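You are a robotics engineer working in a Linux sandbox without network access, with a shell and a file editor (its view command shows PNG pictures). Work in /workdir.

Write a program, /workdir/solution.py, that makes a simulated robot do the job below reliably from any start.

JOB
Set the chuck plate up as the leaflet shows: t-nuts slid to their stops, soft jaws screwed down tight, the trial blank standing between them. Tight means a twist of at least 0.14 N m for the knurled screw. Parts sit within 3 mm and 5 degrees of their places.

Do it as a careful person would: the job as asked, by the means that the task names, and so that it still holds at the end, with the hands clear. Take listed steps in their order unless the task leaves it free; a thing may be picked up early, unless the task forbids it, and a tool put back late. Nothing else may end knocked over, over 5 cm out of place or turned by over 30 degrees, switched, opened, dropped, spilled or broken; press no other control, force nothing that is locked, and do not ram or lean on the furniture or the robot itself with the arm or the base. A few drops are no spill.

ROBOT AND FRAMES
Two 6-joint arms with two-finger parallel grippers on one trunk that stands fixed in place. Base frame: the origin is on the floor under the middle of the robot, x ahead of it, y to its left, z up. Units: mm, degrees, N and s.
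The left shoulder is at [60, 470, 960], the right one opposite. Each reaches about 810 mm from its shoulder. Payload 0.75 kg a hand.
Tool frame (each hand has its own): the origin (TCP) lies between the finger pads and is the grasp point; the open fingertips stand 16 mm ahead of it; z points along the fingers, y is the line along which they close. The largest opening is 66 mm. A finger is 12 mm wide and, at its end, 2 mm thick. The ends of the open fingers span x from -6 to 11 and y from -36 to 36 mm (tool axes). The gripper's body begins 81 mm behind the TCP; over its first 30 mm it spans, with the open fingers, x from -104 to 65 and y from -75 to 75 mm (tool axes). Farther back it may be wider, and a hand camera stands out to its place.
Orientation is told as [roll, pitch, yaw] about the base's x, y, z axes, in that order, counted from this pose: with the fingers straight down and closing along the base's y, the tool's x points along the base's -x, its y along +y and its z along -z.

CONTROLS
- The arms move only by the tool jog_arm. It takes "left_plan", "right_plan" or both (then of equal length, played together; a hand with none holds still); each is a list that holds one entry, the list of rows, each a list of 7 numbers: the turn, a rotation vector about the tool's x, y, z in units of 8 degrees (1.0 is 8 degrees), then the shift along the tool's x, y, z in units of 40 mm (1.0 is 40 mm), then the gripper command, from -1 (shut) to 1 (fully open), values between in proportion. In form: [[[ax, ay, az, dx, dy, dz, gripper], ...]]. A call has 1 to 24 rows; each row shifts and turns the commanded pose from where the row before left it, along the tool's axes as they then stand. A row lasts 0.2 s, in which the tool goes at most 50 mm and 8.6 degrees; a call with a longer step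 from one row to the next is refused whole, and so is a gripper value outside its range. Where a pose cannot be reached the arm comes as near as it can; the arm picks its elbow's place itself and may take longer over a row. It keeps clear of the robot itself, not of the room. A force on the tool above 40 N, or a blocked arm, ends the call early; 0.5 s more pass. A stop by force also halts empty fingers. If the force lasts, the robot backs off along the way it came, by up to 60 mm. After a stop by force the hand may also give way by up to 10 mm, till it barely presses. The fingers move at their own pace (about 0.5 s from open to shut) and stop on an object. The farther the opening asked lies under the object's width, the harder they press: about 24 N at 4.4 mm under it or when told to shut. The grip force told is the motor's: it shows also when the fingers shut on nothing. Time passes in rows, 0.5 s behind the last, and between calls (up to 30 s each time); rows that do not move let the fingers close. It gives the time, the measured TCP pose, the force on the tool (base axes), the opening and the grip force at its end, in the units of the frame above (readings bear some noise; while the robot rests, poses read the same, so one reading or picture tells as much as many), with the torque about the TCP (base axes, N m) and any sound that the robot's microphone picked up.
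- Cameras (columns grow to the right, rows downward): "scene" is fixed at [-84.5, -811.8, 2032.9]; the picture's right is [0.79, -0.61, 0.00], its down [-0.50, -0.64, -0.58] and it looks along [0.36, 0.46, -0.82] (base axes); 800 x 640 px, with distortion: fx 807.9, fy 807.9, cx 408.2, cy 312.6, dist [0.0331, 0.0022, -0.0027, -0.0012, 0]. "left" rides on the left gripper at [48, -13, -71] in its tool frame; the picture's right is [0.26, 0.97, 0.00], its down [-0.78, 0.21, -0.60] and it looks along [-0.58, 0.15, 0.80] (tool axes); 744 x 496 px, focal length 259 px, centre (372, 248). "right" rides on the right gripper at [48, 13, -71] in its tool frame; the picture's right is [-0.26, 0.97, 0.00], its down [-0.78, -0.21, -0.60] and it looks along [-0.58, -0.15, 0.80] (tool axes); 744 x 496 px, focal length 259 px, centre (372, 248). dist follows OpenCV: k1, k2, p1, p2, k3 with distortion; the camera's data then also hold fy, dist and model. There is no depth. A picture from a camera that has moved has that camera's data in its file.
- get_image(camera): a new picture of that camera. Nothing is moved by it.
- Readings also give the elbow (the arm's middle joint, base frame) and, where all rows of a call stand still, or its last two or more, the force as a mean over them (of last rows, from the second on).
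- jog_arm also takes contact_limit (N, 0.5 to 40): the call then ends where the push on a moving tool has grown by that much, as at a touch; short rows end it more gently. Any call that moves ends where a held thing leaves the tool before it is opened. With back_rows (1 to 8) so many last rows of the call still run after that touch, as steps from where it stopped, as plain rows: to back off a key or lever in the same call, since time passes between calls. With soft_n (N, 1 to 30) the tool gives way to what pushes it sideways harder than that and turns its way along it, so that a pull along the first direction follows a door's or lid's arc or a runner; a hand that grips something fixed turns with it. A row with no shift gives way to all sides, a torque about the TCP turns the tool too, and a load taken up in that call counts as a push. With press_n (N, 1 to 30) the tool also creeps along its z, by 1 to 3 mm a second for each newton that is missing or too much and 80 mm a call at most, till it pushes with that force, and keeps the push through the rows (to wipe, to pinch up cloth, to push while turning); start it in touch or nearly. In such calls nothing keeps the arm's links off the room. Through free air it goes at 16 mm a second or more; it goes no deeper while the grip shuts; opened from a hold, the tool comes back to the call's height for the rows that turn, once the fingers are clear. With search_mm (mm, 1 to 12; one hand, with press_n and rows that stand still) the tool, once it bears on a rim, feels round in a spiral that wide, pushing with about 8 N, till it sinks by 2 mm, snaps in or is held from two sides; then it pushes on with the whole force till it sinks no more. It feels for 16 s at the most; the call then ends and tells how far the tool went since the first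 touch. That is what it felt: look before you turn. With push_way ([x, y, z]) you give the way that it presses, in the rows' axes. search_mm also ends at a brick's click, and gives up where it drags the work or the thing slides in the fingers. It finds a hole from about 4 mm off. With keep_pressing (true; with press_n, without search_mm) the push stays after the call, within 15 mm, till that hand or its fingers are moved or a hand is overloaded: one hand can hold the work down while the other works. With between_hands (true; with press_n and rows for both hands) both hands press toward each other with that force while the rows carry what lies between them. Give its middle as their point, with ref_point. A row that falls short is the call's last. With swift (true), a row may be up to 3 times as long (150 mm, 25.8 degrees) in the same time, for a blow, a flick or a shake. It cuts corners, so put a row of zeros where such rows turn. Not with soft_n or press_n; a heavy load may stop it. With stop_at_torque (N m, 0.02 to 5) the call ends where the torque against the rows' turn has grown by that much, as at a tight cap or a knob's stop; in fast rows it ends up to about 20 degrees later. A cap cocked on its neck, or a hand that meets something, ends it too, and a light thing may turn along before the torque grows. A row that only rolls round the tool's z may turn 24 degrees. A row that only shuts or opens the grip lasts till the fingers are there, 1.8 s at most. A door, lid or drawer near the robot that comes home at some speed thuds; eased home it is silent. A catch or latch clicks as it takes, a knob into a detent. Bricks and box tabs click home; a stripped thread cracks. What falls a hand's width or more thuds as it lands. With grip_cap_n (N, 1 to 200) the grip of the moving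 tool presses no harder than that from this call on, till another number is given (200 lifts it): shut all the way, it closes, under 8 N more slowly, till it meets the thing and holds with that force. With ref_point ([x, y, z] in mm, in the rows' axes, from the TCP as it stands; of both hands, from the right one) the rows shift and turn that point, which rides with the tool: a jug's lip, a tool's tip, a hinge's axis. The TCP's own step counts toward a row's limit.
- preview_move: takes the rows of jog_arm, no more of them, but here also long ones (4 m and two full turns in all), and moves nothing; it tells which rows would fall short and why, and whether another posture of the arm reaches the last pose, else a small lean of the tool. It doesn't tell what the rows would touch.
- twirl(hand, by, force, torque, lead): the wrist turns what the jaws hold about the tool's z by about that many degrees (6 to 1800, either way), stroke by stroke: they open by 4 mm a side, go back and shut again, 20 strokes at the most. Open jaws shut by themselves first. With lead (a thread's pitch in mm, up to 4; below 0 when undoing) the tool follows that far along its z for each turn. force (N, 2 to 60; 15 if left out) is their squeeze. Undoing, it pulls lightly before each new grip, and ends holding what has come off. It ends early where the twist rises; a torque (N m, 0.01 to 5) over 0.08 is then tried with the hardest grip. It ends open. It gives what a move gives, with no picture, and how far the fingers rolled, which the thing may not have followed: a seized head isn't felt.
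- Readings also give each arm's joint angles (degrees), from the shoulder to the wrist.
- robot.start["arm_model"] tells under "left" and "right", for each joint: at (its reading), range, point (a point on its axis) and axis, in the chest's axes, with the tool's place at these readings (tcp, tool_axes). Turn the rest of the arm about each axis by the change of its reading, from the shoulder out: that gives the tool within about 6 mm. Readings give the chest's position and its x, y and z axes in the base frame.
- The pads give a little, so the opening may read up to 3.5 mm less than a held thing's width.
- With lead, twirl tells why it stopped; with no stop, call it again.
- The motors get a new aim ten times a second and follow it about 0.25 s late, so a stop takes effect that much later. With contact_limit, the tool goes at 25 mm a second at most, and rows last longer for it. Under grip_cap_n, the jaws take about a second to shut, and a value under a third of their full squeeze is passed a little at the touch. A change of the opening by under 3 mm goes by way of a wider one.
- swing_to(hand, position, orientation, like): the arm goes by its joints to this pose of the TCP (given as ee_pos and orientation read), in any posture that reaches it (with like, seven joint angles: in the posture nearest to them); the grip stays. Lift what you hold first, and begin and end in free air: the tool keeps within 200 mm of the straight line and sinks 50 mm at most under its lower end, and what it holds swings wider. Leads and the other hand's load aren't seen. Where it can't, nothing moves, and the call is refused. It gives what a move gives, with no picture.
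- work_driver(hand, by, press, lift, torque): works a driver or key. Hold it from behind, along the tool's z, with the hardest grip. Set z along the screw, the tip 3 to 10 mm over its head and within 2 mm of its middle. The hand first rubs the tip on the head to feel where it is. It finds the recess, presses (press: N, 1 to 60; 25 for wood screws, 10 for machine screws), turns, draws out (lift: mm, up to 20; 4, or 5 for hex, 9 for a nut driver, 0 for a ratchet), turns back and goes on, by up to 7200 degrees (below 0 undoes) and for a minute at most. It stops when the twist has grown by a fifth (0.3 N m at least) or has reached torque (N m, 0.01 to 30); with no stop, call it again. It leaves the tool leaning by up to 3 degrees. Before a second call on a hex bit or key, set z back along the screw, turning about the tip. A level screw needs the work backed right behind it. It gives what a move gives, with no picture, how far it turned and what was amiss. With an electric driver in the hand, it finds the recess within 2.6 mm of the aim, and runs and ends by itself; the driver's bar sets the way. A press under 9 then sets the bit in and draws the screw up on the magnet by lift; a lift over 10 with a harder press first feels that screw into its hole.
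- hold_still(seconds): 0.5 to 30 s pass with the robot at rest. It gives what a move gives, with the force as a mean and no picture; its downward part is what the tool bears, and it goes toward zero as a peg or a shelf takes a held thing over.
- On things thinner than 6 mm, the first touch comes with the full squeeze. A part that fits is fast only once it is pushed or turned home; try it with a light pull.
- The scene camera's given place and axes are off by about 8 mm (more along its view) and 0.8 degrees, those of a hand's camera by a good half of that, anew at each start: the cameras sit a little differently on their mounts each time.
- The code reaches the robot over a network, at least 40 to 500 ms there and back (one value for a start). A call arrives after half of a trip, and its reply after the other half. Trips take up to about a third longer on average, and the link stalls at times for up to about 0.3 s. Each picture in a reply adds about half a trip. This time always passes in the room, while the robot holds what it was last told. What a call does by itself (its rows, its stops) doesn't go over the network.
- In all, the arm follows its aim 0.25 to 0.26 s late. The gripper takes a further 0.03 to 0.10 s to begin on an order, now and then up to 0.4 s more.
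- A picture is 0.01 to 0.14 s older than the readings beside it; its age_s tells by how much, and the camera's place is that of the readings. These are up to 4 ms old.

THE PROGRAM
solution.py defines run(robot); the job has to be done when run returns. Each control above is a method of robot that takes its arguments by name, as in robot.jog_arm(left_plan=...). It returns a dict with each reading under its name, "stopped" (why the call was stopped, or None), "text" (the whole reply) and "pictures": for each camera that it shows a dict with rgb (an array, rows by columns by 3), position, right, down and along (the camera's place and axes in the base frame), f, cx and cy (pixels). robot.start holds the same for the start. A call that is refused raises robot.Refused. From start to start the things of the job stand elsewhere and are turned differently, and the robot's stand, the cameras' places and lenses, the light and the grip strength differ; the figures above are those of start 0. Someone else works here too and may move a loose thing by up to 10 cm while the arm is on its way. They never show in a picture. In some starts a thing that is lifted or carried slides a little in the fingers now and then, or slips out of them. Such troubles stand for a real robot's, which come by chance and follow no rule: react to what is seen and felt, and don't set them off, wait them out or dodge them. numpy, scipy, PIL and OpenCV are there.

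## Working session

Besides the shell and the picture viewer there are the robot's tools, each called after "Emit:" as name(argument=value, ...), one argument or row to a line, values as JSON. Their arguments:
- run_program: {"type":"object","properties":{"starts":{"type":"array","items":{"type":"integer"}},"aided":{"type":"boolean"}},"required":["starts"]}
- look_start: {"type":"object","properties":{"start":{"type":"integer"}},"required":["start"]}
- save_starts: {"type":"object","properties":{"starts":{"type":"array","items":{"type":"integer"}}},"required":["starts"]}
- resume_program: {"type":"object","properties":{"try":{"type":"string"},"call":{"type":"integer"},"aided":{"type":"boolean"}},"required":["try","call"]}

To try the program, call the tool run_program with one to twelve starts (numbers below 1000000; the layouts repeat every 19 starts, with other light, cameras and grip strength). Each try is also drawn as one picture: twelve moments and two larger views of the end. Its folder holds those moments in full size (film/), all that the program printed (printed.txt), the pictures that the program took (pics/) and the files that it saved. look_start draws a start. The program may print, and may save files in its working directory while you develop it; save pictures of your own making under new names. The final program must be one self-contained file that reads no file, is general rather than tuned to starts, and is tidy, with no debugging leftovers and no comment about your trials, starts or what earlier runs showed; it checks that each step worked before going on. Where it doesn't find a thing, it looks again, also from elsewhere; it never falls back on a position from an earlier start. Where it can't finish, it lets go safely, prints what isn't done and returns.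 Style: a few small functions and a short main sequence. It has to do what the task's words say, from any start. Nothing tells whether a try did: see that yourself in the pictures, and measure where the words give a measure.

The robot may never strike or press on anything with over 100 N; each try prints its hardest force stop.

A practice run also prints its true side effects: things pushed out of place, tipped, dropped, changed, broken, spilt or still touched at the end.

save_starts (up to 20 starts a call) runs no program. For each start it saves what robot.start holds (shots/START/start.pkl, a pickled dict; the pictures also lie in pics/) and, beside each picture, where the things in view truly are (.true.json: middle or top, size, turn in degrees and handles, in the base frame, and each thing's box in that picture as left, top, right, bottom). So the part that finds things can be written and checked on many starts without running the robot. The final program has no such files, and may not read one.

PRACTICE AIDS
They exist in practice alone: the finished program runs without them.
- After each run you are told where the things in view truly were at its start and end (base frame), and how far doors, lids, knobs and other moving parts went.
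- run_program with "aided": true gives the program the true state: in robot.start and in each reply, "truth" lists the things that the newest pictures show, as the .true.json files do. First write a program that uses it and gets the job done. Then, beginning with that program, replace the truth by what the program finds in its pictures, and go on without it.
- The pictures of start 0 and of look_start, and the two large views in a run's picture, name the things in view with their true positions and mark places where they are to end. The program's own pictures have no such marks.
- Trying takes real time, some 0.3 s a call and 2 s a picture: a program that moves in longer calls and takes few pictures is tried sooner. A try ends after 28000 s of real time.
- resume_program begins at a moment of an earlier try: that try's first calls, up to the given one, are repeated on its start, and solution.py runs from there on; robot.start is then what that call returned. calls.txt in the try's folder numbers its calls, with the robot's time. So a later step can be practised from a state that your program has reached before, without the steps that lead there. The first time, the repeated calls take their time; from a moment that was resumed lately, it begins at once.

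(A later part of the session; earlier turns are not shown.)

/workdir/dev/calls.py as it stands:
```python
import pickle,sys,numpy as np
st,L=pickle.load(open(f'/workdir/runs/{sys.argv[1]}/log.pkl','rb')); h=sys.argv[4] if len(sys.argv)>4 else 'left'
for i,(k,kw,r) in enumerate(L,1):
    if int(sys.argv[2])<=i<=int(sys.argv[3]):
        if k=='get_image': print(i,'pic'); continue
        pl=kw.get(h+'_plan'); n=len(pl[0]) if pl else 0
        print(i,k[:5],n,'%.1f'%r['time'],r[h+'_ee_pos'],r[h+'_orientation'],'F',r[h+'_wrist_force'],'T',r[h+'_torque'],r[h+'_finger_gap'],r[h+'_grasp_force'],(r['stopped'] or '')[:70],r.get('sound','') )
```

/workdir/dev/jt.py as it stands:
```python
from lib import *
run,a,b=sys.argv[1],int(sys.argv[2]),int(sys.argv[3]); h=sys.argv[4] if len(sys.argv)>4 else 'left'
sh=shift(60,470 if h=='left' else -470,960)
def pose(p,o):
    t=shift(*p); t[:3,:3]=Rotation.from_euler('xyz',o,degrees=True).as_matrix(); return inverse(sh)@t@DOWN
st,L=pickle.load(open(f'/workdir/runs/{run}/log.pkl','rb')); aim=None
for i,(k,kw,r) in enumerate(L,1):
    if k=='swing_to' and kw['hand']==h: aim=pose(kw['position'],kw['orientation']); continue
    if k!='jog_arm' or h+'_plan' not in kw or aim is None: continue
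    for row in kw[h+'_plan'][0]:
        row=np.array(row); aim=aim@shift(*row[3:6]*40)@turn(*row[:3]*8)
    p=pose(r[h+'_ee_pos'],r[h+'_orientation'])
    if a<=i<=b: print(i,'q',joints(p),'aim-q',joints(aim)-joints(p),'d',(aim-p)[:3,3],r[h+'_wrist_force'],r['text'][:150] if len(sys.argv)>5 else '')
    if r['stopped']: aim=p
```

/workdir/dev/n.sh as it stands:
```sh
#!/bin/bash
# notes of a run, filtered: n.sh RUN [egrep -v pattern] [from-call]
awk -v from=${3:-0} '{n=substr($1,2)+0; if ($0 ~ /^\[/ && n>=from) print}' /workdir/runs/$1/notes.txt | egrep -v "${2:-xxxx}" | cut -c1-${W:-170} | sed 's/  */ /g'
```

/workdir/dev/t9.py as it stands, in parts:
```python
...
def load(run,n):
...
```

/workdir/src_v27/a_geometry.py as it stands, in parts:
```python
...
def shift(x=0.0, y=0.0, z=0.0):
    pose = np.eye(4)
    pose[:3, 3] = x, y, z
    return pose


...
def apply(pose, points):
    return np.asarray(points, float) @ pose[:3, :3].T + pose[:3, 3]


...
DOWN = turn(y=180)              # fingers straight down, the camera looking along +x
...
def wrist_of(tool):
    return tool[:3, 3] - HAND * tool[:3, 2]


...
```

```bash
cd /workdir; cat src/a_geometry.py src/b_shapes.py src/e_find.py; cat dev/drop2.py
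```

```text
"""Set up the chuck plate: t-nuts, soft jaws, knurled screws and the trial blank.

The left hand does the fitting, the right hand passes it what lies out of its reach. Each arm
calibrates itself from what its camera sees. Poses are 4 x 4 matrices; units are mm and degrees.
"""
import contextlib
import functools
import itertools
from collections import namedtuple

import cv2
import numpy as np
from scipy.ndimage import maximum_filter1d
from scipy.spatial import ConvexHull
from scipy.spatial.transform import Rotation

TABLE = 740.0       # heights of the mat, the plate's face and its rails
FACE = 766.0
RAIL = 782.0
PLATE_RADIUS = 106.0
SEAT = 66.0         # distance of a nut at its stop from the plate's middle
MOUTH = 118.0       # the same for a nut just in front of its slot
THREAD = 7.0        # how far a screw is turned in
TIGHT = 0.14        # N m
WRIST_FRICTION = 0.03
REACH = 594.0       # the farthest and the nearest that the wrist comes to its shoulder
NEAREST = 238.0
DEPTH = 160.0       # how far the free mat runs on behind the plate's middle
PATIENCE = 3600.0   # seconds after which nothing more is searched for or tried again


class Trouble(Exception):
    """A step did not work."""


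class Stopped(Trouble):
    """A move was cut short, or the hand lost what it held."""


class OutOfTime(Exception):
    """The job has taken too long."""


# ---------------------------------------------------------------- geometry

def shift(x=0.0, y=0.0, z=0.0):
    pose = np.eye(4)
    pose[:3, 3] = x, y, z
    return pose


def turn(x=0.0, y=0.0, z=0.0):
    pose = np.eye(4)
    pose[:3, :3] = cv2.Rodrigues(np.radians([x, y, z], dtype=float))[0]
    return pose


def twist(six):
    return shift(*six[:3]) @ turn(*six[3:])


def untwist(pose):
    return np.r_[pose[:3, 3], Rotation.from_matrix(pose[:3, :3]).as_rotvec(degrees=True)]


def flat(x, y, z, yaw):
    return shift(x, y, z) @ turn(z=yaw)


def inverse(pose):
    return np.linalg.inv(pose)


def apply(pose, points):
    return np.asarray(points, float) @ pose[:3, :3].T + pose[:3, 3]


def bearing(vector):
    return np.degrees(np.arctan2(vector[1], vector[0]))


def yaw_of(pose):
    return bearing(pose[:2, 0])


def wrap(angle, period=360):
    return (angle + period / 2) % period - period / 2


def apart(a, b):
    """Horizontal distance between two poses."""
    return np.linalg.norm(a[:2, 3] - b[:2, 3])


def unit(vectors):
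    return vectors / np.maximum(np.linalg.norm(vectors, axis=-1, keepdims=True), 1e-9)


LEVEL = np.array([1.0, 1.0, 0.0])
DOWN = turn(y=180)              # fingers straight down, the camera looking along +x
TIPS = shift(3.2, 0, 15.5)      # the middle between the fingertips in the tool frame
UPPER_ARM, ELBOW_OFFSET, FOREARM, HAND = 300.0, 59.5, 300.0, 199.7
SOFTNESS = np.array([0.7, 0.21, 0.2, 0.7, 0.34, 0])     # degrees per N m


def forward(q):
    """Tool pose relative to the shoulder at the joint angles q."""
    return (turn(z=q[0]) @ turn(y=q[1]) @ shift(ELBOW_OFFSET, 0, UPPER_ARM) @ turn(y=q[2])
            @ shift(z=FOREARM) @ turn(z=q[3]) @ turn(y=q[4]) @ turn(z=q[5]) @ shift(z=HAND))


def give(q, force):
    """How far the soft joints give way when the fingertips exert a force."""
    travels = [(forward(q + step) @ TIPS - forward(q) @ TIPS)[:3, 3] for step in np.eye(6)]
    return SOFTNESS * np.degrees(np.dot(travels, force)) / 1000


def wrist_of(tool):
    return tool[:3, 3] - HAND * tool[:3, 2]


def joints(tool):
    """Joint angles for a tool pose relative to the shoulder; stretched where it is too far."""
    wrist, upper = wrist_of(tool), np.hypot(UPPER_ARM, ELBOW_OFFSET)
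    bend = np.arccos(np.clip((wrist @ wrist - upper ** 2 - FOREARM ** 2) / (2 * upper * FOREARM), -1, 1))
    offset = np.arctan2(ELBOW_OFFSET, UPPER_ARM)
    lift = (np.arctan2(np.hypot(*wrist[:2]), wrist[2]) - offset
            - np.arctan2(FOREARM * np.sin(bend), upper + FOREARM * np.cos(bend)))
    q = [bearing(wrist), np.degrees(lift), np.degrees(bend + offset)]
    rest = (inverse(turn(z=q[0]) @ turn(y=q[1] + q[2])) @ tool)[:3, :3]
    return np.r_[q, Rotation.from_matrix(rest).as_euler("ZYZ", degrees=True)]


# ---------------------------------------------------------------- shapes of the parts

def circle(radius, count=36):
    angles = np.linspace(0, 2 * np.pi, count, endpoint=False)
    return radius * np.c_[np.cos(angles), np.sin(angles)]


def oblong(length, width, corner):
    x, y = length / 2, width / 2
    return np.array([(a * u, b * v) for a in (-1, 1) for b in (-1, 1)
                     for u, v in ((x - corner, y), (x, y - corner))])


def layer(outline, z):
    return np.c_[outline, np.full(len(outline), float(z))]


def solid(*layers):
    """A convex body through the given (outline, height) layers."""
    return ConvexHull(np.vstack([layer(*each) for each in layers]))


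def along_edge(a, b, first, second):
    """Rows of point, direction and the normals of the two faces that meet at an edge."""
    count = max(1, round(np.linalg.norm(b - a) / 1.5))
    direction = unit(b - a) * (1 if (b - a) @ np.cross(first, second) >= 0 else -1)
    return [np.r_[a + (b - a) * (i + 0.5) / count, direction, first, second] for i in range(count)]


class Shape:
    """Convex bodies, seen by their outline, and closed lines drawn on their top."""

    def __init__(self, solids, lines=(), dark=False):
        self.solids, self.dark = solids, dark
        self.corners = np.vstack([body.points for body in solids])
        rows = []
        for body in solids:
            normals = body.equations[:, :3]
            for i, others in enumerate(body.neighbors):
                for k, j in enumerate(others):
                    if i < j and normals[i] @ normals[j] < 0.9999:
                        rows += along_edge(*body.points[np.delete(body.simplices[i], k)], normals[i], normals[j])
        for line in lines:
            for a, b in zip(line, np.roll(line, 1, axis=0)):
                rows += along_edge(a, b, (0, 0, 1), (0, 0, -1))
        self.edges = np.array(rows).reshape(-1, 4, 3)

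    def hides(self, points, eye):
        """Which points lie behind or inside the bodies as seen from the eye."""
        hidden = np.zeros(len(points), bool)
        for body in self.solids:
            normals = body.equations[:, :3]
            height = points @ normals.T + body.equations[:, 3] + 0.3
            rate = (eye - points) @ normals.T
            meet = -height / np.where(rate == 0, 1e-9, rate)
            hidden |= np.where(rate < 0, meet, 0).max(1).clip(0) < np.where(rate >= 0, meet, 1).min(1)
        return hidden

    def outline(self, eye, above=-np.inf, up=None):
        """Points and directions (anticlockwise) of the outline, and of the rim of a side turned up."""
        points, directions, first, second = self.edges.transpose(1, 0, 2)
        facing = np.sign(((eye - points) * first).sum(1))
        shows = facing * ((eye - points) * second).sum(1) < 0
        if up is not None and up[2] < 0.9:
            shows |= (np.maximum(first @ up, second @ up) > 0.95) & ((first * second).sum(1) < 0.8)
        shows &= points[:, 2] > above
        shows[shows] = ~self.hides(points[shows], eye)
        return points[shows], (directions * facing[:, None])[shows]


HAND_BODY = np.array([*itertools.product((30, 52, 74), (-35, 0, 35), (-55, -80)),
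                      *itertools.product(np.linspace(-104, 65, 7), np.linspace(-75, 75, 7), (-81,))])


def finger_shape(gap):
    """Both fingers in the tool frame: a wedge and a round root each."""
    bodies = []
    for side in (-1, 1):
        wedge = [(-1.7, 0, 15.5), (8.1, 0, 15.5), (8.1, 2.4, 15.5), (-1.7, 2.4, 15.5),
                 (-22.9, 5.9, -44.5), (20.6, 5.9, -44.5), (20.6, 27.7, -44.5), (-22.9, 27.7, -44.5)]
        root = [(x, y, z) for y in (5, 25)
                for x, z in ((-23, -44), (20, -38), (26.5, -43), (29.5, -50), (27, -62), (-21, -62))]
        bodies += [ConvexHull((np.array(part) + (0, gap / 2, 0)) * (1, side, 1)) for part in (wedge, root)]
    return Shape(bodies, dark=True)


def above_ground(tool):
    """How high the hand stands at a pose of the tool, with a margin for its body."""
    return min(apply(tool, [(-1.7, 0, 15.5), (8.1, 0, 15.5)])[:, 2].min(), apply(tool, HAND_BODY)[:, 2].min() - 6)


def near_stand(tool):
    """Whether the hand comes close to the robot's own stand at a pose of the tool."""
    return (apply(tool, HAND_BODY)[:, ::2] < (152, 900)).all(1).any()


def nut_shape():
    flange, neck = oblong(35.5, 25.2, 2.2), oblong(35.5, 18, 1.4)
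    return Shape([solid((flange, 0), (flange, 10.4)), solid((neck, 1), (neck, 27), (oblong(33.5, 16, 0), 28))],
                 [layer(circle(6.15), 28)])


def jaw_shape():
    side = np.array([(29.5, 17.15), (-31.2, 17.15), (-38.9, 8.4), (-38.1, 4.2)])
    outline = np.vstack([side, side[::-1] * (1, -1)])
    pocket = np.array([(-18.5, -9.5), (18.5, -9.5), (18.5, 9.5), (-18.5, 9.5)])
    return Shape([solid((outline, 0), (outline, 33))],
                 [layer(outline, 34), layer(circle(6.6), 34), layer(pocket, 0)])


def screw_shape():
    return Shape([solid((circle(5), 0), (circle(6), 1), (circle(6), 31)),
                  solid((circle(9.35), 29), (circle(9.35), 39.7), (circle(8), 41))], [layer(circle(5.7), 41)])


def blank_shape():
    return Shape([solid((circle(25, 48), 0), (circle(25, 48), 74))], [layer(circle(24.1, 48), 75)])


def plate_shape():
    boxes = [(24, 48, -23, 23), (24, 99, 9.5, 23), (24, 99, -23, -9.5)]
    rails = [apply(turn(z=angle), list(itertools.product(box[:2], box[2:], (0, RAIL - FACE))))
             for angle in (0, 120, 240) for box in boxes]
    return Shape([solid((circle(PLATE_RADIUS), TABLE - FACE), (circle(PLATE_RADIUS), 0)),
                  solid((circle(22, 12), 0), (circle(22, 12), RAIL - FACE)), *map(ConvexHull, rails)])


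# A way for a part to lie, the number of regrips that then stand it up, and how it is pinched:
# along y, across that width, with the fingertips that deep beyond a point of the part.
Rest = namedtuple("Rest", "pose steps width depth point")


class Kind:
    """A sort of part. Its shape stands on z = 0 with its hole on the z axis."""

    def __init__(self, name, shape, radius, count=3, period=0, hole=0, weight=0, rests=(), base=TABLE, hidden=-1):
        self.name, self.shape, self.radius, self.count, self.period = name, shape, radius, count, period
        self.hole, self.weight, self.base, self.hidden = hole, weight, base, hidden
        self.height = shape.corners[:, 2].max()
        self.middle = (shape.corners.min(0) + shape.corners.max(0)) / 2
        self.rests = [Rest(self.laid(rotation), steps, *pinch) for rotation, steps, pinch in rests]
        self.spun_rests = [rest._replace(pose=rest.pose @ turn(z=spin))
                           for rest in self.rests for spin in range(0, 360, period or 15)]

    def laid(self, pose):
        """The pose moved so that the part lies on the plane z = 0, its middle over the origin."""
        return shift(*-apply(pose, self.middle)[:2], -apply(pose, self.shape.corners)[:, 2].min()) @ pose


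NECK, ENDS = (18, 4.5, (0, 0, 23.5)), (35.5, 4, (0, 0, 15))
SIDES, FACES = (35, 9, (-3, 0, 25)), (34, 6, (-3, 0, 17))
HEAD = 19, 4.5, (0, 0, 36.5)
NUT = Kind("t-nut", nut_shape(), radius=22, period=180, hole=6, weight=1.3,
           rests=[(turn(), 0, NECK), (turn(y=90), 1, NECK), (turn(y=102) @ turn(z=90), 1, ENDS),
                  (turn(y=180) @ turn(z=90), 2, ENDS)])
JAW = Kind("soft jaw", jaw_shape(), radius=41, period=360, hole=6.5, weight=1.9,
           rests=[(turn(), 0, SIDES), (turn(y=90), 1, SIDES), (turn(y=180), 2, SIDES),
                  (turn(x=90), 2, FACES), (turn(x=-90), 2, FACES)])
SCREW = Kind("screw", screw_shape(), radius=22, hole=5.8, weight=0.4, base=744.5, hidden=27,
             rests=[(turn(), 0, HEAD), (turn(y=83), 0, HEAD), (turn(y=180), 1, HEAD)])
BLANK = Kind("blank", blank_shape(), radius=25, count=1, weight=4.0,
             rests=[(turn(), 0, (50, 11, (0, 0, 64))), (turn(y=90), 1, (50, 8, (0, 0, 39)))])
PLATE = Kind("plate", plate_shape(), PLATE_RADIUS)
BLOCK = Kind("block", Shape([solid((circle(32), 0), (circle(32), 24))]), 32)
RINGS = np.array([apply(turn(z=cover) @ shift(72) @ turn(z=ring), (17, 0, 0.4))
                  for cover in (60, 180, 300) for ring in (45, 135, 225, 315)])


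# ---------------------------------------------------------------- finding things

class Thing:
    def __init__(self, kind, pose):
        self.kind, self.pose = kind, pose

    def top(self):
        return apply(self.pose, self.kind.shape.corners)[:, 2].max()

    def bottom(self):
        return apply(self.pose, self.kind.shape.corners)[:, 2].min()

    def middle(self):
        return shift(*apply(self.pose, self.kind.middle))

    def stands(self):
        """Whether it stands upright on the mat or, a screw, in its holder."""
        return self.pose[2, 2] > 0.99 and abs(self.pose[2, 3] - self.kind.base) < 4

    def rests(self):
        """The rests that come nearest to how it lies."""
        likeness = np.array([rest.pose[2, :3] @ self.pose[2, :3] for rest in self.kind.spun_rests])
        return [self.kind.spun_rests[i] for i in np.nonzero(likeness > likeness.max() - 1e-4)[0]]


def find_parts(camera, view, kind, around, half, above=-np.inf):
    """Poses and scores of the parts of a kind that stand near a pose and at its height."""
    eye = inverse(camera)
    top = eye @ shift(*around[:3, 3]) @ shift(z=kind.height)
    if kind.hole:
        spots = view.spots(view.grey, top, half, 0.6, lambda r: np.tanh(r - kind.hole), kind.hole + 2.6, 0.7)
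    else:
        spots = view.spots(view.green, top, half, 2, lambda r: np.tanh(r - kind.radius), kind.radius + 7, 0.55)
    found = []
    for spot in spots:
        poses = [eye @ flat(*(around[:3, 3] + spot), yaw) for yaw in range(0, max(kind.period, 1), 7)]
        scores = [getattr(view.edges(kind.shape, pose, 5, above), "score", 0) for pose in poses]
        if max(scores) > 0.35:
            pose, score = fit_pose(view, kind.shape, poses[np.argmax(scores)], (3, 3, 2, 1, 1, 6), above=above)
            found.append((camera @ pose, score))
    return found


def track_part(arm, view, thing, rough, above=-np.inf):
    def fit(place, prior, spread, guess):
        return fit_shape(view, thing.kind.shape, place, prior, spread, guess, above=above)
    return arm.track(thing, rough, fit)


def match_ring_pattern(found, limit):
    """Shift, turn and scale, as complex numbers, that lay the plate's rings best on the found ones."""
    seen, rings = found[:, :2] @ (1, 1j), RINGS[:, :2] @ (1, 1j)
    best = 3.4, None
    for first, second in itertools.combinations(seen, 2):
        scales = (first - second) / (rings[:, None] - rings + 1e-9)
        offsets = first - scales * rings[:, None]
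        likely = (abs(abs(scales) - 1) < 0.15) & (abs(np.angle(scales, deg=True)) < 61) & (abs(offsets) < limit)
        for scale, offset in zip(scales[likely], offsets[likely]):
            distance = abs(seen[:, None] - (scale * rings + offset)).min(0)
            score = (1 - (distance / 5) ** 2).clip(0).sum()
            if score > best[0]:
                best = score, (offset, scale)
    return best[1]


def track_plate(arm, view, plate, limit=15):
    """Measure the plate, which lies within the limit of where it was, by the rings of its covers."""
    pose = inverse(arm.camera) @ plate.pose
    found = view.rings(pose, 95 + limit, 0.62)
    pattern = match_ring_pattern(found, limit)
    if pattern is None:
        return False
    offset, scale = pattern
    rough = flat(offset.real, offset.imag, 0, np.angle(scale, deg=True))
    expected = apply(rough, RINGS * abs(scale))
    matches = view.ring_matches(pose, found, expected, 6)
    if matches is None:
        return False
    pose, loose = pose @ rough, np.diag([20, 20, 20, 4, 4, 10]) ** 2
    state, _ = adjust(view, matches, lambda x: pose @ twist(x), np.zeros(6), loose, np.zeros(6), 30)
    pose = pose @ twist(adjust(view, matches, lambda x: pose @ twist(x), np.zeros(6), loose, state, 3)[0])
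    matches = view.ring_matches(pose, view.rings(pose, 100, 0.7), RINGS, 1.5)
    if matches is None or matches.score < 5:
        return False

    def fit(place, prior, spread, guess):
        for tolerance in (100, 3, 0.6):
            guess, after = adjust(view, matches, place, prior, spread, guess, tolerance)
        return guess, after, np.mean(abs(matches.misfit(view, place(guess))) < 1)
    return arm.track(plate, plate.pose @ rough, fit) > 0.6



# ======== practice: the hand lets a part go ========
import random as _rnd
_send=Arm.send; _carry=carry; _D={'armed':None}
def _letgo(self):
    t=self.thing; _D['armed']=None; p=self.pose@self.hold
    _say('LETGO',t.kind.name,p[:3,3],'r %.0f'%apart(p,_B.plate.pose))
    self.opening=min(self.gap+8,66); self.thing=None
    _send(self,[self.aim]*3); self.opening=0
    if _D.get('back') is not None: self.opening=min(self.gap,66); self.move(shift(z=30)@self.pose); self.move(shift(z=30)@_D.pop('back')); self.opening=0
    _send(self,[self.aim]*3); self.thing=t
    raise Stopped('let go')
def _drop_send(self, aims, **o):
    t=self.thing
    if t is not None and self.opening==0 and _D['armed']=='plate' and self.name=='left' and len(aims)>4:
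        for k,a in enumerate(aims):
            p=self.model.hand(joints(a))@self.hold
            if apart(p,_B.plate.pose)<_D['r'] and apply(p,t.kind.shape.corners)[:,2].min()>FACE+5:
                _send(self,aims[:k+1],**o); _letgo(self)
    return _send(self,aims,**o)
Arm.send=_drop_send
def carry(bench,arm,goal):
    if _D['armed']=='tilt' and arm.name=='left':
        p=shift(z=60 if arm.thing.kind is SCREW else 40)@arm.pose; arm.move(drawn_in(arm,p))
        for th in bench.things():
            if th.kind is BLOCK and apart(th.pose,p)<70: p=shift(-70)@p
        p=drawn_in(arm,p); arm.move(p)
        for _ in range(200):
            a=_rng.uniform(0,6.3); q=p@turn(50*np.cos(a),50*np.sin(a))
            if arm.reaches(q) and bench.room(apply(q,HAND_BODY))>10: arm.move(q); _D['back']=p; break
        _letgo(arm)
    _carry(bench,arm,goal)
def tighten(bench,number): pass
_line_up=line_up
def line_up(bench,kind,number):
    a=_rng.uniform(0,6.3); b=(0,_rng.choice((-2.3,2.3))) if kind is NUT else (2*np.cos(a),2*np.sin(a)); _say('BIAS',b)
    return _line_up(bench,kind,number)@shift(*b)
def run(robot):
    global _B,_rng,PATIENCE
    _rng=_rnd.Random(int(sum(robot.start['right_ee_pos'])*10)+_SEED); _B=bench=Bench(robot)
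    persist(bench,take_stock); persist(bench,bring_plate_near)
    for part in _PARTS:
        _D.update(armed=_rng.choice(['plate','tilt']),r=_rng.uniform(80,135)); PATIENCE=bench.left.reply['time']+420; _say('=====',part[0].name,_D)
        try: persist(bench,set_part,*part); _say('DONE',part[0].name)
        except (Trouble,OutOfTime) as e: _say('FAILED',part[0].name,e); bench.lost.clear(); recover(bench); bench.lost.clear()
_SEED=5; _PARTS=[(NUT,1),(JAW,1),(SCREW,1),(BLANK,0)]
```

```bash
cd /workdir/dev; python3 show.py 027_start11 '(328,330,332,334,336)' 0.7 3; ls ../runs/027_start11/pics | sed -n 1,400p | awk -F_ '$1>=325 && $1<=340' | head -20; cat show.py
```

```text
335_left.json
335_left.png
338_left.json
338_left.png
import pickle,sys,cv2,numpy as np
sys.path.insert(0,'/workdir/dev'); from mont import mont
st,L=pickle.load(open(f'/workdir/runs/{sys.argv[1]}/log.pkl','rb'))
sel=eval(sys.argv[2]); sc=float(sys.argv[3]); cols=int(sys.argv[4]); box=eval(sys.argv[5]) if len(sys.argv)>5 else (0,0,744,496); ims=[]
for i,(k,kw,rep) in enumerate(L,1):
    if i in sel and rep.get('pictures'):
        p=list(rep['pictures'].values())[0]; im=cv2.imdecode(np.frombuffer(p['rgb'],np.uint8),1)[box[1]:box[3],box[0]:box[2],::-1]; im=(255*(im/255.)**.7).astype(np.uint8).copy()
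        im=cv2.resize(im,None,fx=sc,fy=sc,interpolation=cv2.INTER_CUBIC if sc>1 else cv2.INTER_AREA); cv2.putText(im,str(i),(4,18),0,.6,(0,255,255),2); ims.append(im)
mont(ims,cols,'/workdir/v/m.jpg')Traceback (most recent call last):
  File "/workdir/dev/show.py", line 9, in <module>
    mont(ims,cols,'/workdir/v/m.jpg')
    ~~~~^^^^^^^^^^^^^^^^^^^^^^^^^^^^^
  File "/workdir/dev/mont.py", line 4, in mont
    h=max(i.shape[0] for i in ims); w=max(i.shape[1] for i in ims)
ValueError: max() iterable argument is empty
```

```bash
cd /workdir/dev; python3 calls.py 027_start11 323 343 left | cut -c1-200; python3 jt.py 027_start11 325 337 left | cut -c1-100; python3 show.py 027_start11 '(326,327,328,329,330,331,332,333,334,335,336,337)' 0.7 3; cat dbg.py; cat lib.py; cat mk.sh
```

```text
323 jog_a 3 531.2 [369.8, 313.7, 761.4] [-1.5, 6.6, 123.7] F [0.8, -0.2, 0.8] T [0.06, 0.05, -0.05] 34.6 0.1  
324 jog_a 2 532.2 [369.1, 315.1, 760.5] [-1.3, 6.4, 124.1] F [0.5, -0.7, 0.1] T [-0.05, -0.05, 0.01] 34.6 0.1  
325 jog_a 2 533.4 [368.3, 315.2, 759.9] [-1.2, 6.2, 124.1] F [0.3, 0.3, 1.6] T [-0.03, -0.06, -0.01] 17.0 33.0  
326 jog_a 4 535.7 [369.0, 317.0, 800.3] [-1.5, 5.8, 124.7] F [0.5, -0.3, -2.5] T [-0.01, -0.05, 0.03] 17.0 33.4  
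327 jog_a 24 541.1 [321.8, 84.0, 895.9] [-1.0, -76.0, 41.6] F [-0.1, 2.7, 0.7] T [-0.03, 0.06, -0.01] 17.0 32.5  
328 jog_a 1 541.9 [322.3, 81.9, 899.1] [-2.4, -77.2, 42.7] F [0.2, 2.4, 0.0] T [-0.05, 0.06, -0.03] 17.0 33.0  
329 pic
330 jog_a 6 544.3 [281.0, 42.8, 899.8] [-4.1, -77.5, 44.4] F [0.1, -0.7, -2.0] T [-0.07, 0.05, -0.03] 17.0 32.8  
331 pic
332 jog_a 6 546.7 [282.5, 120.2, 897.3] [-3.3, -77.0, 42.9] F [0.4, -3.5, -1.6] T [0.06, -0.02, 0.07] 17.0 33.0  
333 pic
334 jog_a 6 549.5 [282.6, 81.4, 898.6] [-3.8, -77.2, 43.9] F [0.2, -0.4, -2.2] T [-0.05, 0.04, 0.01] 17.0 33.6  
335 pic
336 jog_a 7 552.5 [281.0, 42.9, 929.6] [-4.2, -77.7, 45.0] F [1.3, -0.8, -2.0] T [-0.02, 0.05, -0.03] 17.0 33.1  
337 pic
338 jog_a 24 559.1 [299.8, 223.2, 780.2] [5.2, 4.1, 34.4] F [1.1, -1.1, -2.4] T [0.02, -0.02, 0.0] 17.0 32.9  
339 jog_a 2 560.1 [309.1, 237.2, 788.7] [1.3, 6.6, 38.3] F [1.8, -1.5, -1.2] T [0.04, 0.02, -0.04] 17.0 33.2  
340 pic
341 jog_a 3 561.5 [308.1, 237.2, 766.8] [1.3, 7.2, 38.4] F [0.4, -0.3, 1.1] T [0.04, 0.02, -0.01] 17.0 33.2  
342 jog_a 5 563.1 [308.5, 237.0, 758.4] [1.1, 7.3, 38.1] F [-2.8, 2.6, 12.8] T [0.01, 0.23, -0.05] 17.0 33.4  
343 jog_a 2 564.1 [308.6, 236.8, 758.4] [1.0, 7.3, 38.1] F [-1.0, 0.6, 9.9] T [-0.07, 0.05, -0.04] 17.0 33.0  
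325 q [ -25.45   22.29  126.52   -4.92   25.32 -145.27] aim-q [ 0.   -0.29  0.03  0.42  0.04 -0.49] 
326 q [ -25.43   15.47  125.9    -2.92   32.89 -147.83] aim-q [-0.31 -1.43 -0.48  0.22 -0.16 -0.1 ] 
327 q [ -77.38   50.87   71.13   62.5   104.93 -129.42] aim-q [-0.16 -0.28 -0.51  0.73  0.48  0.14] 
328 q [ -77.53   51.27   70.5    63.65  105.65 -129.17] aim-q [-0.34 -0.19 -0.55  0.63  0.45  0.13] 
330 q [ -82.58   57.85   57.07   62.99  112.86 -125.06] aim-q [-0.18 -1.89 -1.23  0.43  0.62  0.3 ] 
332 q [ -81.31   43.65   86.6    59.44  103.65 -138.35] aim-q [ 0.09 -1.97  0.03  0.08  0.1   0.13] 
334 q [ -81.87   50.02   73.22   60.57  108.03 -132.53] aim-q [-0.31 -2.06 -0.59  0.44  0.41  0.24] 
336 q [ -82.49   55.17   56.44   64.24  114.78 -121.94] aim-q [-0.27 -2.29 -0.57  0.35  0.26  0.06] 


# ======== development wrapper ========
import pickle as _pk, traceback as _tb, time as _time
_LOG=[]; _TRUTH={}
class _Rec:
    def __init__(s,r): s.r=r; s.start=r.start; s.Refused=r.Refused; s.n=0; s.t=0; s.npic=0; s.truth=r.start.get('truth',[]); s.last=r.start
    def __getattr__(s,k):
        f=getattr(s.r,k)
        def call(**kw):
            if _time.time()-_T0>_WALL: raise RuntimeError('wall clock')
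            rep=f(**kw); s.n+=1; s.t=rep.get('time',s.t)
            d=dict(rep)
            if d.get('pictures'):
                s.npic+=1
                d['pictures']={c:{**p,'rgb':cv2.imencode('.png',p['rgb'])[1].tobytes()} for c,p in d['pictures'].items()}
                s.truth=rep.get('truth',[])
            else: s.last=rep
            _LOG.append((k,kw,d)); return rep
        return call
def _say(*a):
    _OUT.append('[%d %.0fs] '%(_R.n,_R.t)+' '.join(str(x) for x in a))
_OUT=[]; _T0=_time.time(); _WALL=45*60
_run=run
def run(robot):
    global _R
    np.set_printoptions(suppress=True,linewidth=200,precision=2)
    _R=_Rec(robot)
    try: _run(_R)
    except Exception: _OUT.append(_tb.format_exc()); print(_tb.format_exc()[-600:])
    _pk.dump((dict(robot.start),_LOG),open('log.pkl','wb')); open('notes.txt','w').write('\n'.join(_OUT)+'\n')
import pickle,sys,glob,time,json
sys.path.insert(0,'/workdir/dev'); from mont import mont; from crop import crop
for f in sorted(glob.glob('/workdir/src/*.py')): exec(compile(open(f).read(),f,'exec'))
np.set_printoptions(suppress=True,linewidth=200,precision=2)
def draw(rgb,view,items,box=None,k=3,gamma=.6):
    if box is None:
        uv=np.vstack([view.pixels(apply(T,s.corners)) for s,T in items]); c=(uv.min(0)+uv.max(0))/2; r=max(45,(uv.max(0)-uv.min(0)).max()/2+8)
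        box=[int(max(0,c[0]-r)),int(max(0,c[1]-r)),int(min(744,c[0]+r)),int(min(496,c[1]+r))]; k=400/(2*r)
    im=np.ascontiguousarray(crop(rgb[...,::-1],*box,k,gamma,0))
    for s,T in items:
        P=s.outline(inverse(T)[:3,3])[0]; X=apply(T,P); ok=view.shows(X)
        for p,o in zip(view.pixels(X),ok): cv2.circle(im,tuple(((p-box[:2]+.5)*k).astype(int).tolist()),1,(0,0,255) if o else (255,128,0),-1)
    return im
def _say(*a): print(*a)
#!/bin/bash
cd /workdir; cat src/*.py "$@" dev/dbg.py > solution.py; python3 -m py_compile solution.py
```

View /workdir/v/m.jpg

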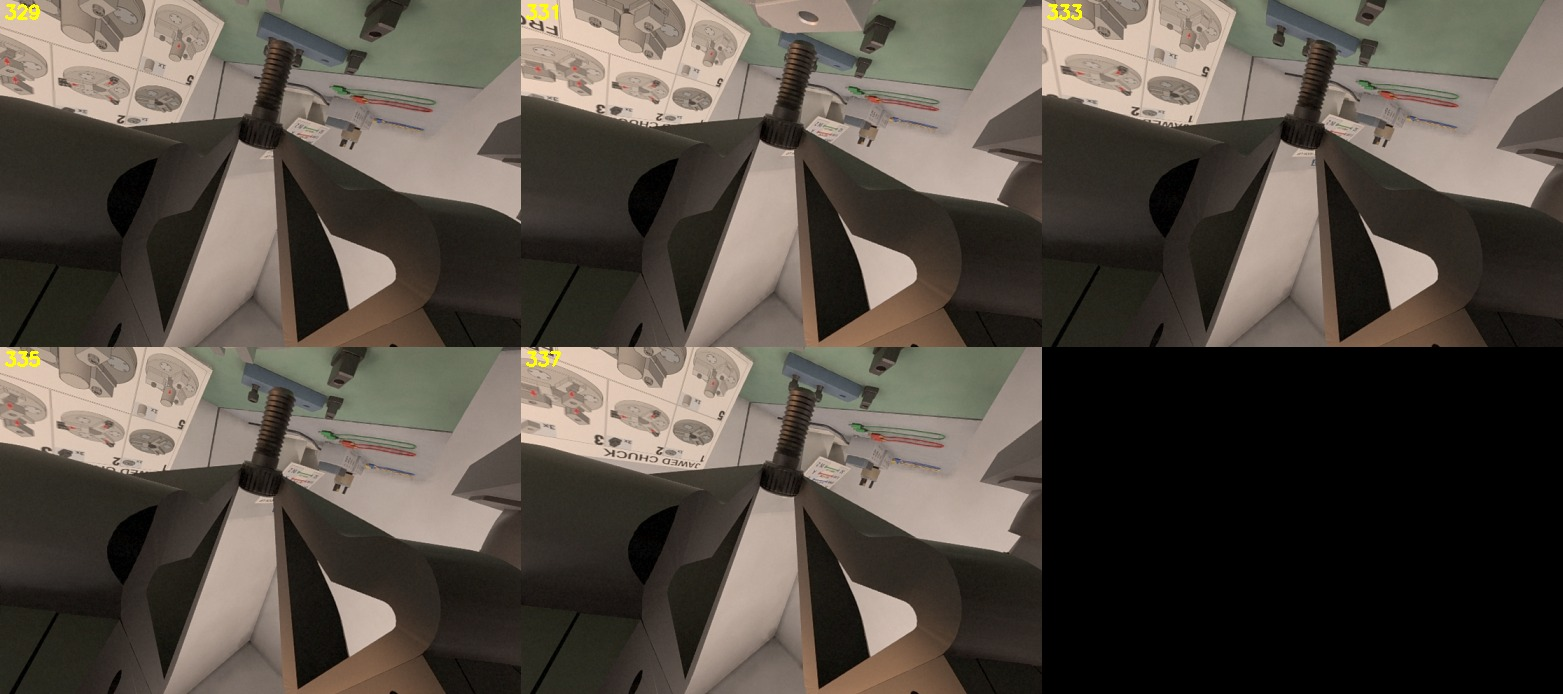

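```bash
cd /workdir/dev; python3 - <<'E'
import pickle,numpy as np
st,L=pickle.load(open('/workdir/runs/027_start6/log.pkl','rb'))
last={}
for t in st.get('truth',[]):
    if 'nut' in t['name']: print(0,t['name'],t['centre'],t.get('tilt'),{k:v for k,v in t.items() if k in('id','body')})
for i,(k,kw,rep) in enumerate(L,1):
    if rep.get('pictures'):
        s=[(t['name'][:12],t['centre'],t.get('tilt')) for t in rep.get('truth',[]) if 'nut' in t['name']]
        s=str(s)
        if s!=last.get('s'): print(i,s)
        last['s']=s
print(L[347][2]['text']); print(L[348][2]['text']); print(np.round(L[348][1]['left_plan'][0][:4],2))
E
W=200 ./n.sh 027_start6 'feed|hold|nudge|track|pull ' 0 | head -40 | cut -c1-150
```

```text
0 t-nut [360.0, 427.0, 754.0] 0 {}
0 t-nut [439.0, 241.0, 754.0] 0 {}
0 t-nut [357.0, 268.0, 754.0] 0 {}
5 [('t-nut', [360.0, 427.0, 754.0], 0), ('t-nut', [439.0, 241.0, 754.0], 0), ('t-nut', [357.0, 268.0, 754.0], 0)]
121 [('t-nut', [360.0, 427.0, 754.0], 0), ('t-nut', [439.0, 241.0, 754.0], 0), ('t-nut', [199.0, -188.0, 11.0], 103)]
141 [('t-nut', [346.0, 74.0, 808.0], 0), ('t-nut', [439.0, 241.0, 754.0], 0), ('t-nut', [199.0, -188.0, 11.0], 103)]
144 [('t-nut', [307.0, 34.0, 795.0], 0), ('t-nut', [439.0, 241.0, 754.0], 0), ('t-nut', [199.0, -188.0, 11.0], 103)]
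158 [('t-nut', [309.0, 33.0, 788.0], 0), ('t-nut', [439.0, 241.0, 754.0], 0), ('t-nut', [199.0, -188.0, 11.0], 103)]
168 [('t-nut', [309.0, 33.0, 786.0], 0), ('t-nut', [439.0, 241.0, 754.0], 0), ('t-nut', [199.0, -188.0, 11.0], 103)]
191 [('t-nut', [347.0, 65.0, 780.0], 0), ('t-nut', [439.0, 241.0, 754.0], 0), ('t-nut', [199.0, -188.0, 11.0], 103)]
300 [('t-nut', [347.0, 66.0, 780.0], 0), ('t-nut', [439.0, 241.0, 754.0], 0), ('t-nut', [199.0, -188.0, 11.0], 103)]
time: 601.4
left_ee_pos: [331.6, 59.2, 871.2]
left_orientation: [4.4, 65.0, -171.3]
left_wrist_force: [-0.4, 2.5, 0.3]
left_torque: [-0.01, 0.07, -0.07]
left_finger_gap: 16.9
left_grasp_force: 33.2
left_joint angles: [77.9, 35.5, 0.0, 100.1, -77.4, 66.9, -46.8]
left_elbow: [107.1, 252.1, 1170.2]
left hand out of reach, approached as far as the arm can: row 6 (row 6: the arm would meet the robot's body; short by 7.0 mm and 0.0 degrees)
right_ee_pos: [298.7, -399.4, 980.2]
right_orientation: [7.7, 1.5, -1.3]
right_wrist_force: [-0.1, -1.0, -1.0]
right_torque: [-0.01, 0.01, 0.01]
right_finger_gap: 50.8
right_grasp_force: 0.2
right_joint angles: [10.2, -18.8, 0.0, 125.3, 8.2, 73.6, 9.3]
right_elbow: [20.0, -477.1, 1263.1]
left joints allow a turn about the tool's z of: [120.0, -220.0]
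chest position: [0.1, -0.3, 960.1]
chest axes: [[1.0, 0.0, 0.0], [0.0, 1.0, 0.0], [0.0, 0.0, 1.0]]
time: 603.3
left_ee_pos: [331.7, 58.9, 871.2]
left_orientation: [4.5, 65.0, -171.2]
left_wrist_force: [-0.9, 2.3, 1.5]
left_torque: [-0.01, 0.04, -0.07]
left_finger_gap: 16.9
left_grasp_force: 32.8
left_joint angles: [77.9, 35.5, 0.0, 100.0, -77.4, 67.0, -46.8]
left_elbow: [107.1, 252.0, 1169.0]
left hand out of reach, approached as far as the arm can: row 1 (row 1: the arm would meet the robot's body; short by 13.0 mm and 2.0 degrees)
right_ee_pos: [298.7, -399.4, 980.2]
right_orientation: [7.7, 1.5, -1.3]
right_wrist_force: [1.1, 0.7, -0.3]
right_torque: [0.02, 0.01, -0.02]
right_finger_gap: 50.8
right_grasp_force: 0.0
right_joint angles: [10.2, -18.8, 0.0, 125.3, 8.2, 73.6, 9.3]
right_elbow: [20.0, -477.1, 1263.1]
left joints allow a turn about the tool's z of: [120.0, -220.0]
chest position: [0.1, -0.3, 960.1]
chest axes: [[1.0, 0.0, 0.0], [0.0, 1.0, 0.0], [0.0, 0.0, 1.0]]
[[ 0.21 -0.09 -0.06  0.05  0.2  -0.25 -1.  ]
 [ 0.23 -0.11  0.04 -0.05  0.1  -0.22 -1.  ]
 [ 0.44 -0.23  0.07 -0.19  0.18 -0.4  -1.  ]
 [ 0.42 -0.25  0.07 -0.06  0.21 -0.15 -1.  ]]
[50 91s] plate [492.53 54.31 766. ] 37
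[50 91s] screw [494.37 408.45 744.5 ] -0
[50 91s] t-nut [351.3 424.66 740. ] 145
[50 91s] t-nut [347.43 264.64 740. ] 169
[50 91s] t-nut [428.79 237.94 740. ] 26
[50 91s] screw [469.16 365.22 744.5 ] -0
[50 91s] screw [444.52 321.77 744.5 ] -0
[50 91s] soft jaw [ 384.11 -151.68 740. ] -171
[50 91s] blank [ 506.21 -168.89 740. ] 1
[50 91s] soft jaw [ 517.1 -249.66 740. ] 159
[50 91s] soft jaw [ 406.13 -247.26 740. ] 180
[50 91s] block [494.37 408.45 740. ] 0
[50 91s] block [469.16 365.22 740. ] 0
[50 91s] block [444.52 321.77 740. ] 0
[50 91s] PLAN [(0, 17, array([386., 99.]))] []
[53 105s] plate [-0.06 -0.89 -0.11] tries 1 from [-80. -80. 30.] [493.02 53.56] 37.2 [([503.0, 58.0], 37.0)]
[62 118s] rail gap 14.0 [ 0.02 0.86 0.32 -0.17 0.14 -0.02] lean 4.243746385306285
[99 176s] plate [-0.04 -1.24 -0.42] tries 1 from [-40. 0. 0.] [389.37 100.84] 96.7 [([399.0, 105.0], 97.0)]
[99 176s] PLAN [] []
[99 176s] ===== t-nut {'armed': 'plate', 'r': 129.00097764252791}
[101 180s] found t-nut [348.67 263.74 740. ] 169.1 off 1.5 0.1
[103 182s] found t-nut [348.89 263.74 740. ] 169.2 off 0.2 0.1
[109 190s] at grip [-0.29 -0.04 0.44 0.02 -0.12 0.01]
[110 191s] gap 17.6 18
[111 191s] BIAS (0, 2.3)
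[113 198s] LETGO t-nut [284.21 44.16 794.46] r 119
[115 202s] TROUBLE let go
[115 202s] DROPPED t-nut [284.02 44.34 795.16]
[129 251s] found t-nut [352.75 423.68 740. ] 144.7 off 1.7 0.0
[131 253s] found t-nut [352.74 423.85 740. ] 144.4 off 0.2 -0.2
[135 258s] at grip [ 0.32 0.01 0.49 -0.06 0.06 0.07]
[136 260s] gap 17.6 18
[137 260s] BIAS (0, -2.3)
[141 270s] plate [ 1.01 -0.55 0.2 ] tries 1 from [40. 40. 24.] [389.8 101.91] 96.9 [([399.0, 105.0], 97.0)]
[148 279s] lined up [-0.22 -0.08 0.05] (0, 0)
[156 290s] NOT IN
[159 293s] lined up [-0.01 -0.81 -0.06] (0, -1.5)
[166 303s] NOT IN
[171 308s] lined up [ 0.07 0.06 -0.06] (0, 1.5)
[187 332s] FIT t-nut 1
```

```bash
cd /workdir/dev; cat > t11.py <<'E'
from lib import *
import os
rows=[]
for f in sorted(glob.glob('/workdir/runs/02[3-7]*/log.pkl')):
    st,L=pickle.load(open(f,'rb'))
    for i,(k,kw,rep) in enumerate(L,1):
        if k!='jog_arm': continue
        h='left' if 'left_plan' in kw else 'right'
        T=shift(*rep[h+'_ee_pos']); T[:3,:3]=Rotation.from_euler('xyz',rep[h+'_orientation'],degrees=True).as_matrix(); T=T@DOWN
        rows.append((f.split('/')[3],i,h,"robot's body" in rep['text'],T))
pickle.dump(rows,open('/workdir/v/poses.pkl','wb'))
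E
timeout 300 python3 t11.py; cat > t12.py <<'E'
from lib import *
rows=pickle.load(open('/workdir/v/poses.pkl','rb'))
def m(T,zs,top=900):
    P=apply(T,list(itertools.product(np.linspace(-104,65,7),(-75,0,75),zs))); P=P[P[:,2]<top]
    return P[:,0].min() if len(P) else 999
seen=set()
for r,i,h,b,T in rows:
    if b and (r,tuple(T[:3,3].round(-1))) not in seen:
        seen.add((r,tuple(T[:3,3].round(-1)))); print('BLOCKED',r,i,h,T[:3,3],T[:3,2],[round(m(T,z)) for z in ((-81,),(-81,-110),(-81,-110,-140))],wrist_of(T))
ok=sorted([(m(T,(-81,-110,-140)),r,i,h,T) for r,i,h,b,T in rows if not b],key=lambda e:e[0])
seen=set()
for v,r,i,h,T in ok[:150]:
    if (r,i//30) in seen: continue
    seen.add((r,i//30)); print(r,i,h,T[:3,3],T[:3,2],[round(m(T,z)) for z in ((-81,),(-81,-110),(-81,-110,-140))],wrist_of(T))
E
python3 t12.py
```

```text
BLOCKED 024_start6 145 left [220.  304.5 785.7] [ 0.04 -0.03 -1.  ] [121, 120, 120] [212.37 311.21 985.14]
BLOCKED 024_start6 153 left [235.8 503.3 827.5] [ 0.04 -0.02 -1.  ] [999, 999, 999] [ 227.3   506.43 1026.99]
BLOCKED 024_start6 5692 right [  83.9 -222.3 1084.3] [0.23 0.88 0.42] [999, 999, 999] [  37.36 -397.05  999.57]
BLOCKED 024_start6 5770 right [-132.4  -40.1 1384.6] [-0.57  0.73 -0.38] [999, 999, 999] [ -18.23 -185.19 1460.72]
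BLOCKED 025_start11 473 left [236.4  16.2 769.8] [ 0.14 -0.13 -0.98] [130, 126, 122] [208.49  42.35 965.8 ]
BLOCKED 025_start11 484 left [238.7  12.4 771.1] [ 0.14 -0.13 -0.98] [133, 129, 125] [210.61  39.   967.02]
BLOCKED 027_start6 348 left [331.6  59.2 871.2] [ 0.9   0.06 -0.42] [209, 182, 155] [150.9   47.05 955.35]
027_start11 405 left [267.2  41.  941.6] [ 0.9   0.43 -0.02] [160, 134, 107] [ 87.15 -45.3  945.47]
027_start11 468 left [272.7  41.  942.8] [ 0.9   0.43 -0.  ] [167, 141, 113] [ 92.16 -44.35 943.29]
027_start11 509 left [271.7  42.3 942.5] [ 0.76  0.65 -0.02] [161, 139, 116] [120.32 -87.9  945.96]
027_start11 438 left [272.2  41.7 941.3] [ 0.76  0.65 -0.02] [161, 139, 116] [120.6  -88.24 944.76]
027_start11 369 left [273.7  40.6 939.6] [ 0.76  0.65 -0.05] [161, 139, 116] [122.75 -89.7  950.4 ]
027_start11 330 left [281.   42.8 899.8] [ 0.75  0.63 -0.22] [162, 140, 118] [132.07 -83.06 942.91]
025_start11 541 left [235.6  13.7 767.6] [ 0.14 -0.12 -0.98] [130, 126, 122] [208.26  37.3  964.01]
025_start11 508 left [235.9  14.8 768.4] [ 0.14 -0.12 -0.98] [130, 126, 122] [208.05  38.97 964.66]
025_start11 519 left [236.   13.9 768.5] [ 0.14 -0.12 -0.98] [131, 127, 122] [208.39  37.4  964.88]
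025_start11 474 left [237.5  17.8 767.5] [ 0.14 -0.12 -0.98] [132, 128, 123] [210.05  42.57 963.75]
023_start8 133 left [235.  158.7 787.6] [ 0.14 -0.06 -0.99] [136, 131, 131] [206.13 171.55 984.78]
027_start12 148 left [320.2 254.5 797. ] [ 0.47  0.51 -0.72] [176, 163, 148] [226.37 152.66 940.89]
027_start12 156 left [318.4 255.3 812.3] [ 0.45  0.5  -0.74] [175, 162, 149] [229.42 155.95 960.94]
025_start11 407 left [267.6 -27.3 826.2] [ 0.06  0.04 -1.  ] [149, 149, 149] [ 256.21  -34.43 1025.45]
027_start6 234 left [322.1 -75.  815.2] [ 0.8  -0.28 -0.54] [198, 175, 151] [163.33 -19.17 922.69]
026_start121 759 right [302.7 -24.1 812. ] [ 0.45  0.28 -0.85] [180, 167, 153] [212.16 -80.64 980.78]
027_start11 327 left [321.8  84.  895.9] [ 0.74  0.63 -0.24] [202, 180, 158] [174.61 -42.02 944.2 ]
026_start119 732 right [289.8  -2.5 809.7] [ 0.25  0.16 -0.95] [174, 167, 167] [ 238.91  -35.29 1000.  ]
024_start6 190 left [297.8  19.7 801.6] [ 0.04 -0.04 -1.  ] [167, 167, 167] [ 290.73   26.99 1001.04]
027_start6 166 left [298.4  15.4 801.5] [ 0.03 -0.04 -1.  ] [168, 168, 168] [ 291.86   22.71 1000.96]
025_start13 398 right [295.1 -18.9 807.1] [ 0.28  0.25 -0.93] [177, 169, 169] [238.47 -68.51 992.06]
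027_start6 143 left [300.4  22.4 816.5] [ 0.04 -0.04 -1.  ] [169, 169, 169] [ 292.31   29.85 1015.9 ]
025_start11 210 left [272.1 207.  807.9] [ 0.04  0.04 -1.  ] [170, 170, 170] [ 264.5   198.73 1007.28]
023_start41 147 left [268.  369.3 788.1] [ 0.01  0.01 -1.  ] [171, 170, 170] [265.18 367.14 987.77]
025_start11 424 right [255.9 -30.5 804.2] [-0.08  0.09 -0.99] [171, 171, 171] [ 271.32  -49.43 1002.4 ]
025_start11 203 left [306.4 -58.  792.7] [ 0.06  0.05 -1.  ] [174, 172, 172] [294.78 -68.36 991.79]
026_start116 210 left [287.2 -20.4 813.5] [-0.03 -0.02 -1.  ] [173, 173, 173] [ 293.56  -16.65 1013.06]
023_start41 720 right [296.   -1.8 811.3] [ 0.24  0.3  -0.92] [180, 173, 173] [248.08 -62.01 995.58]
```

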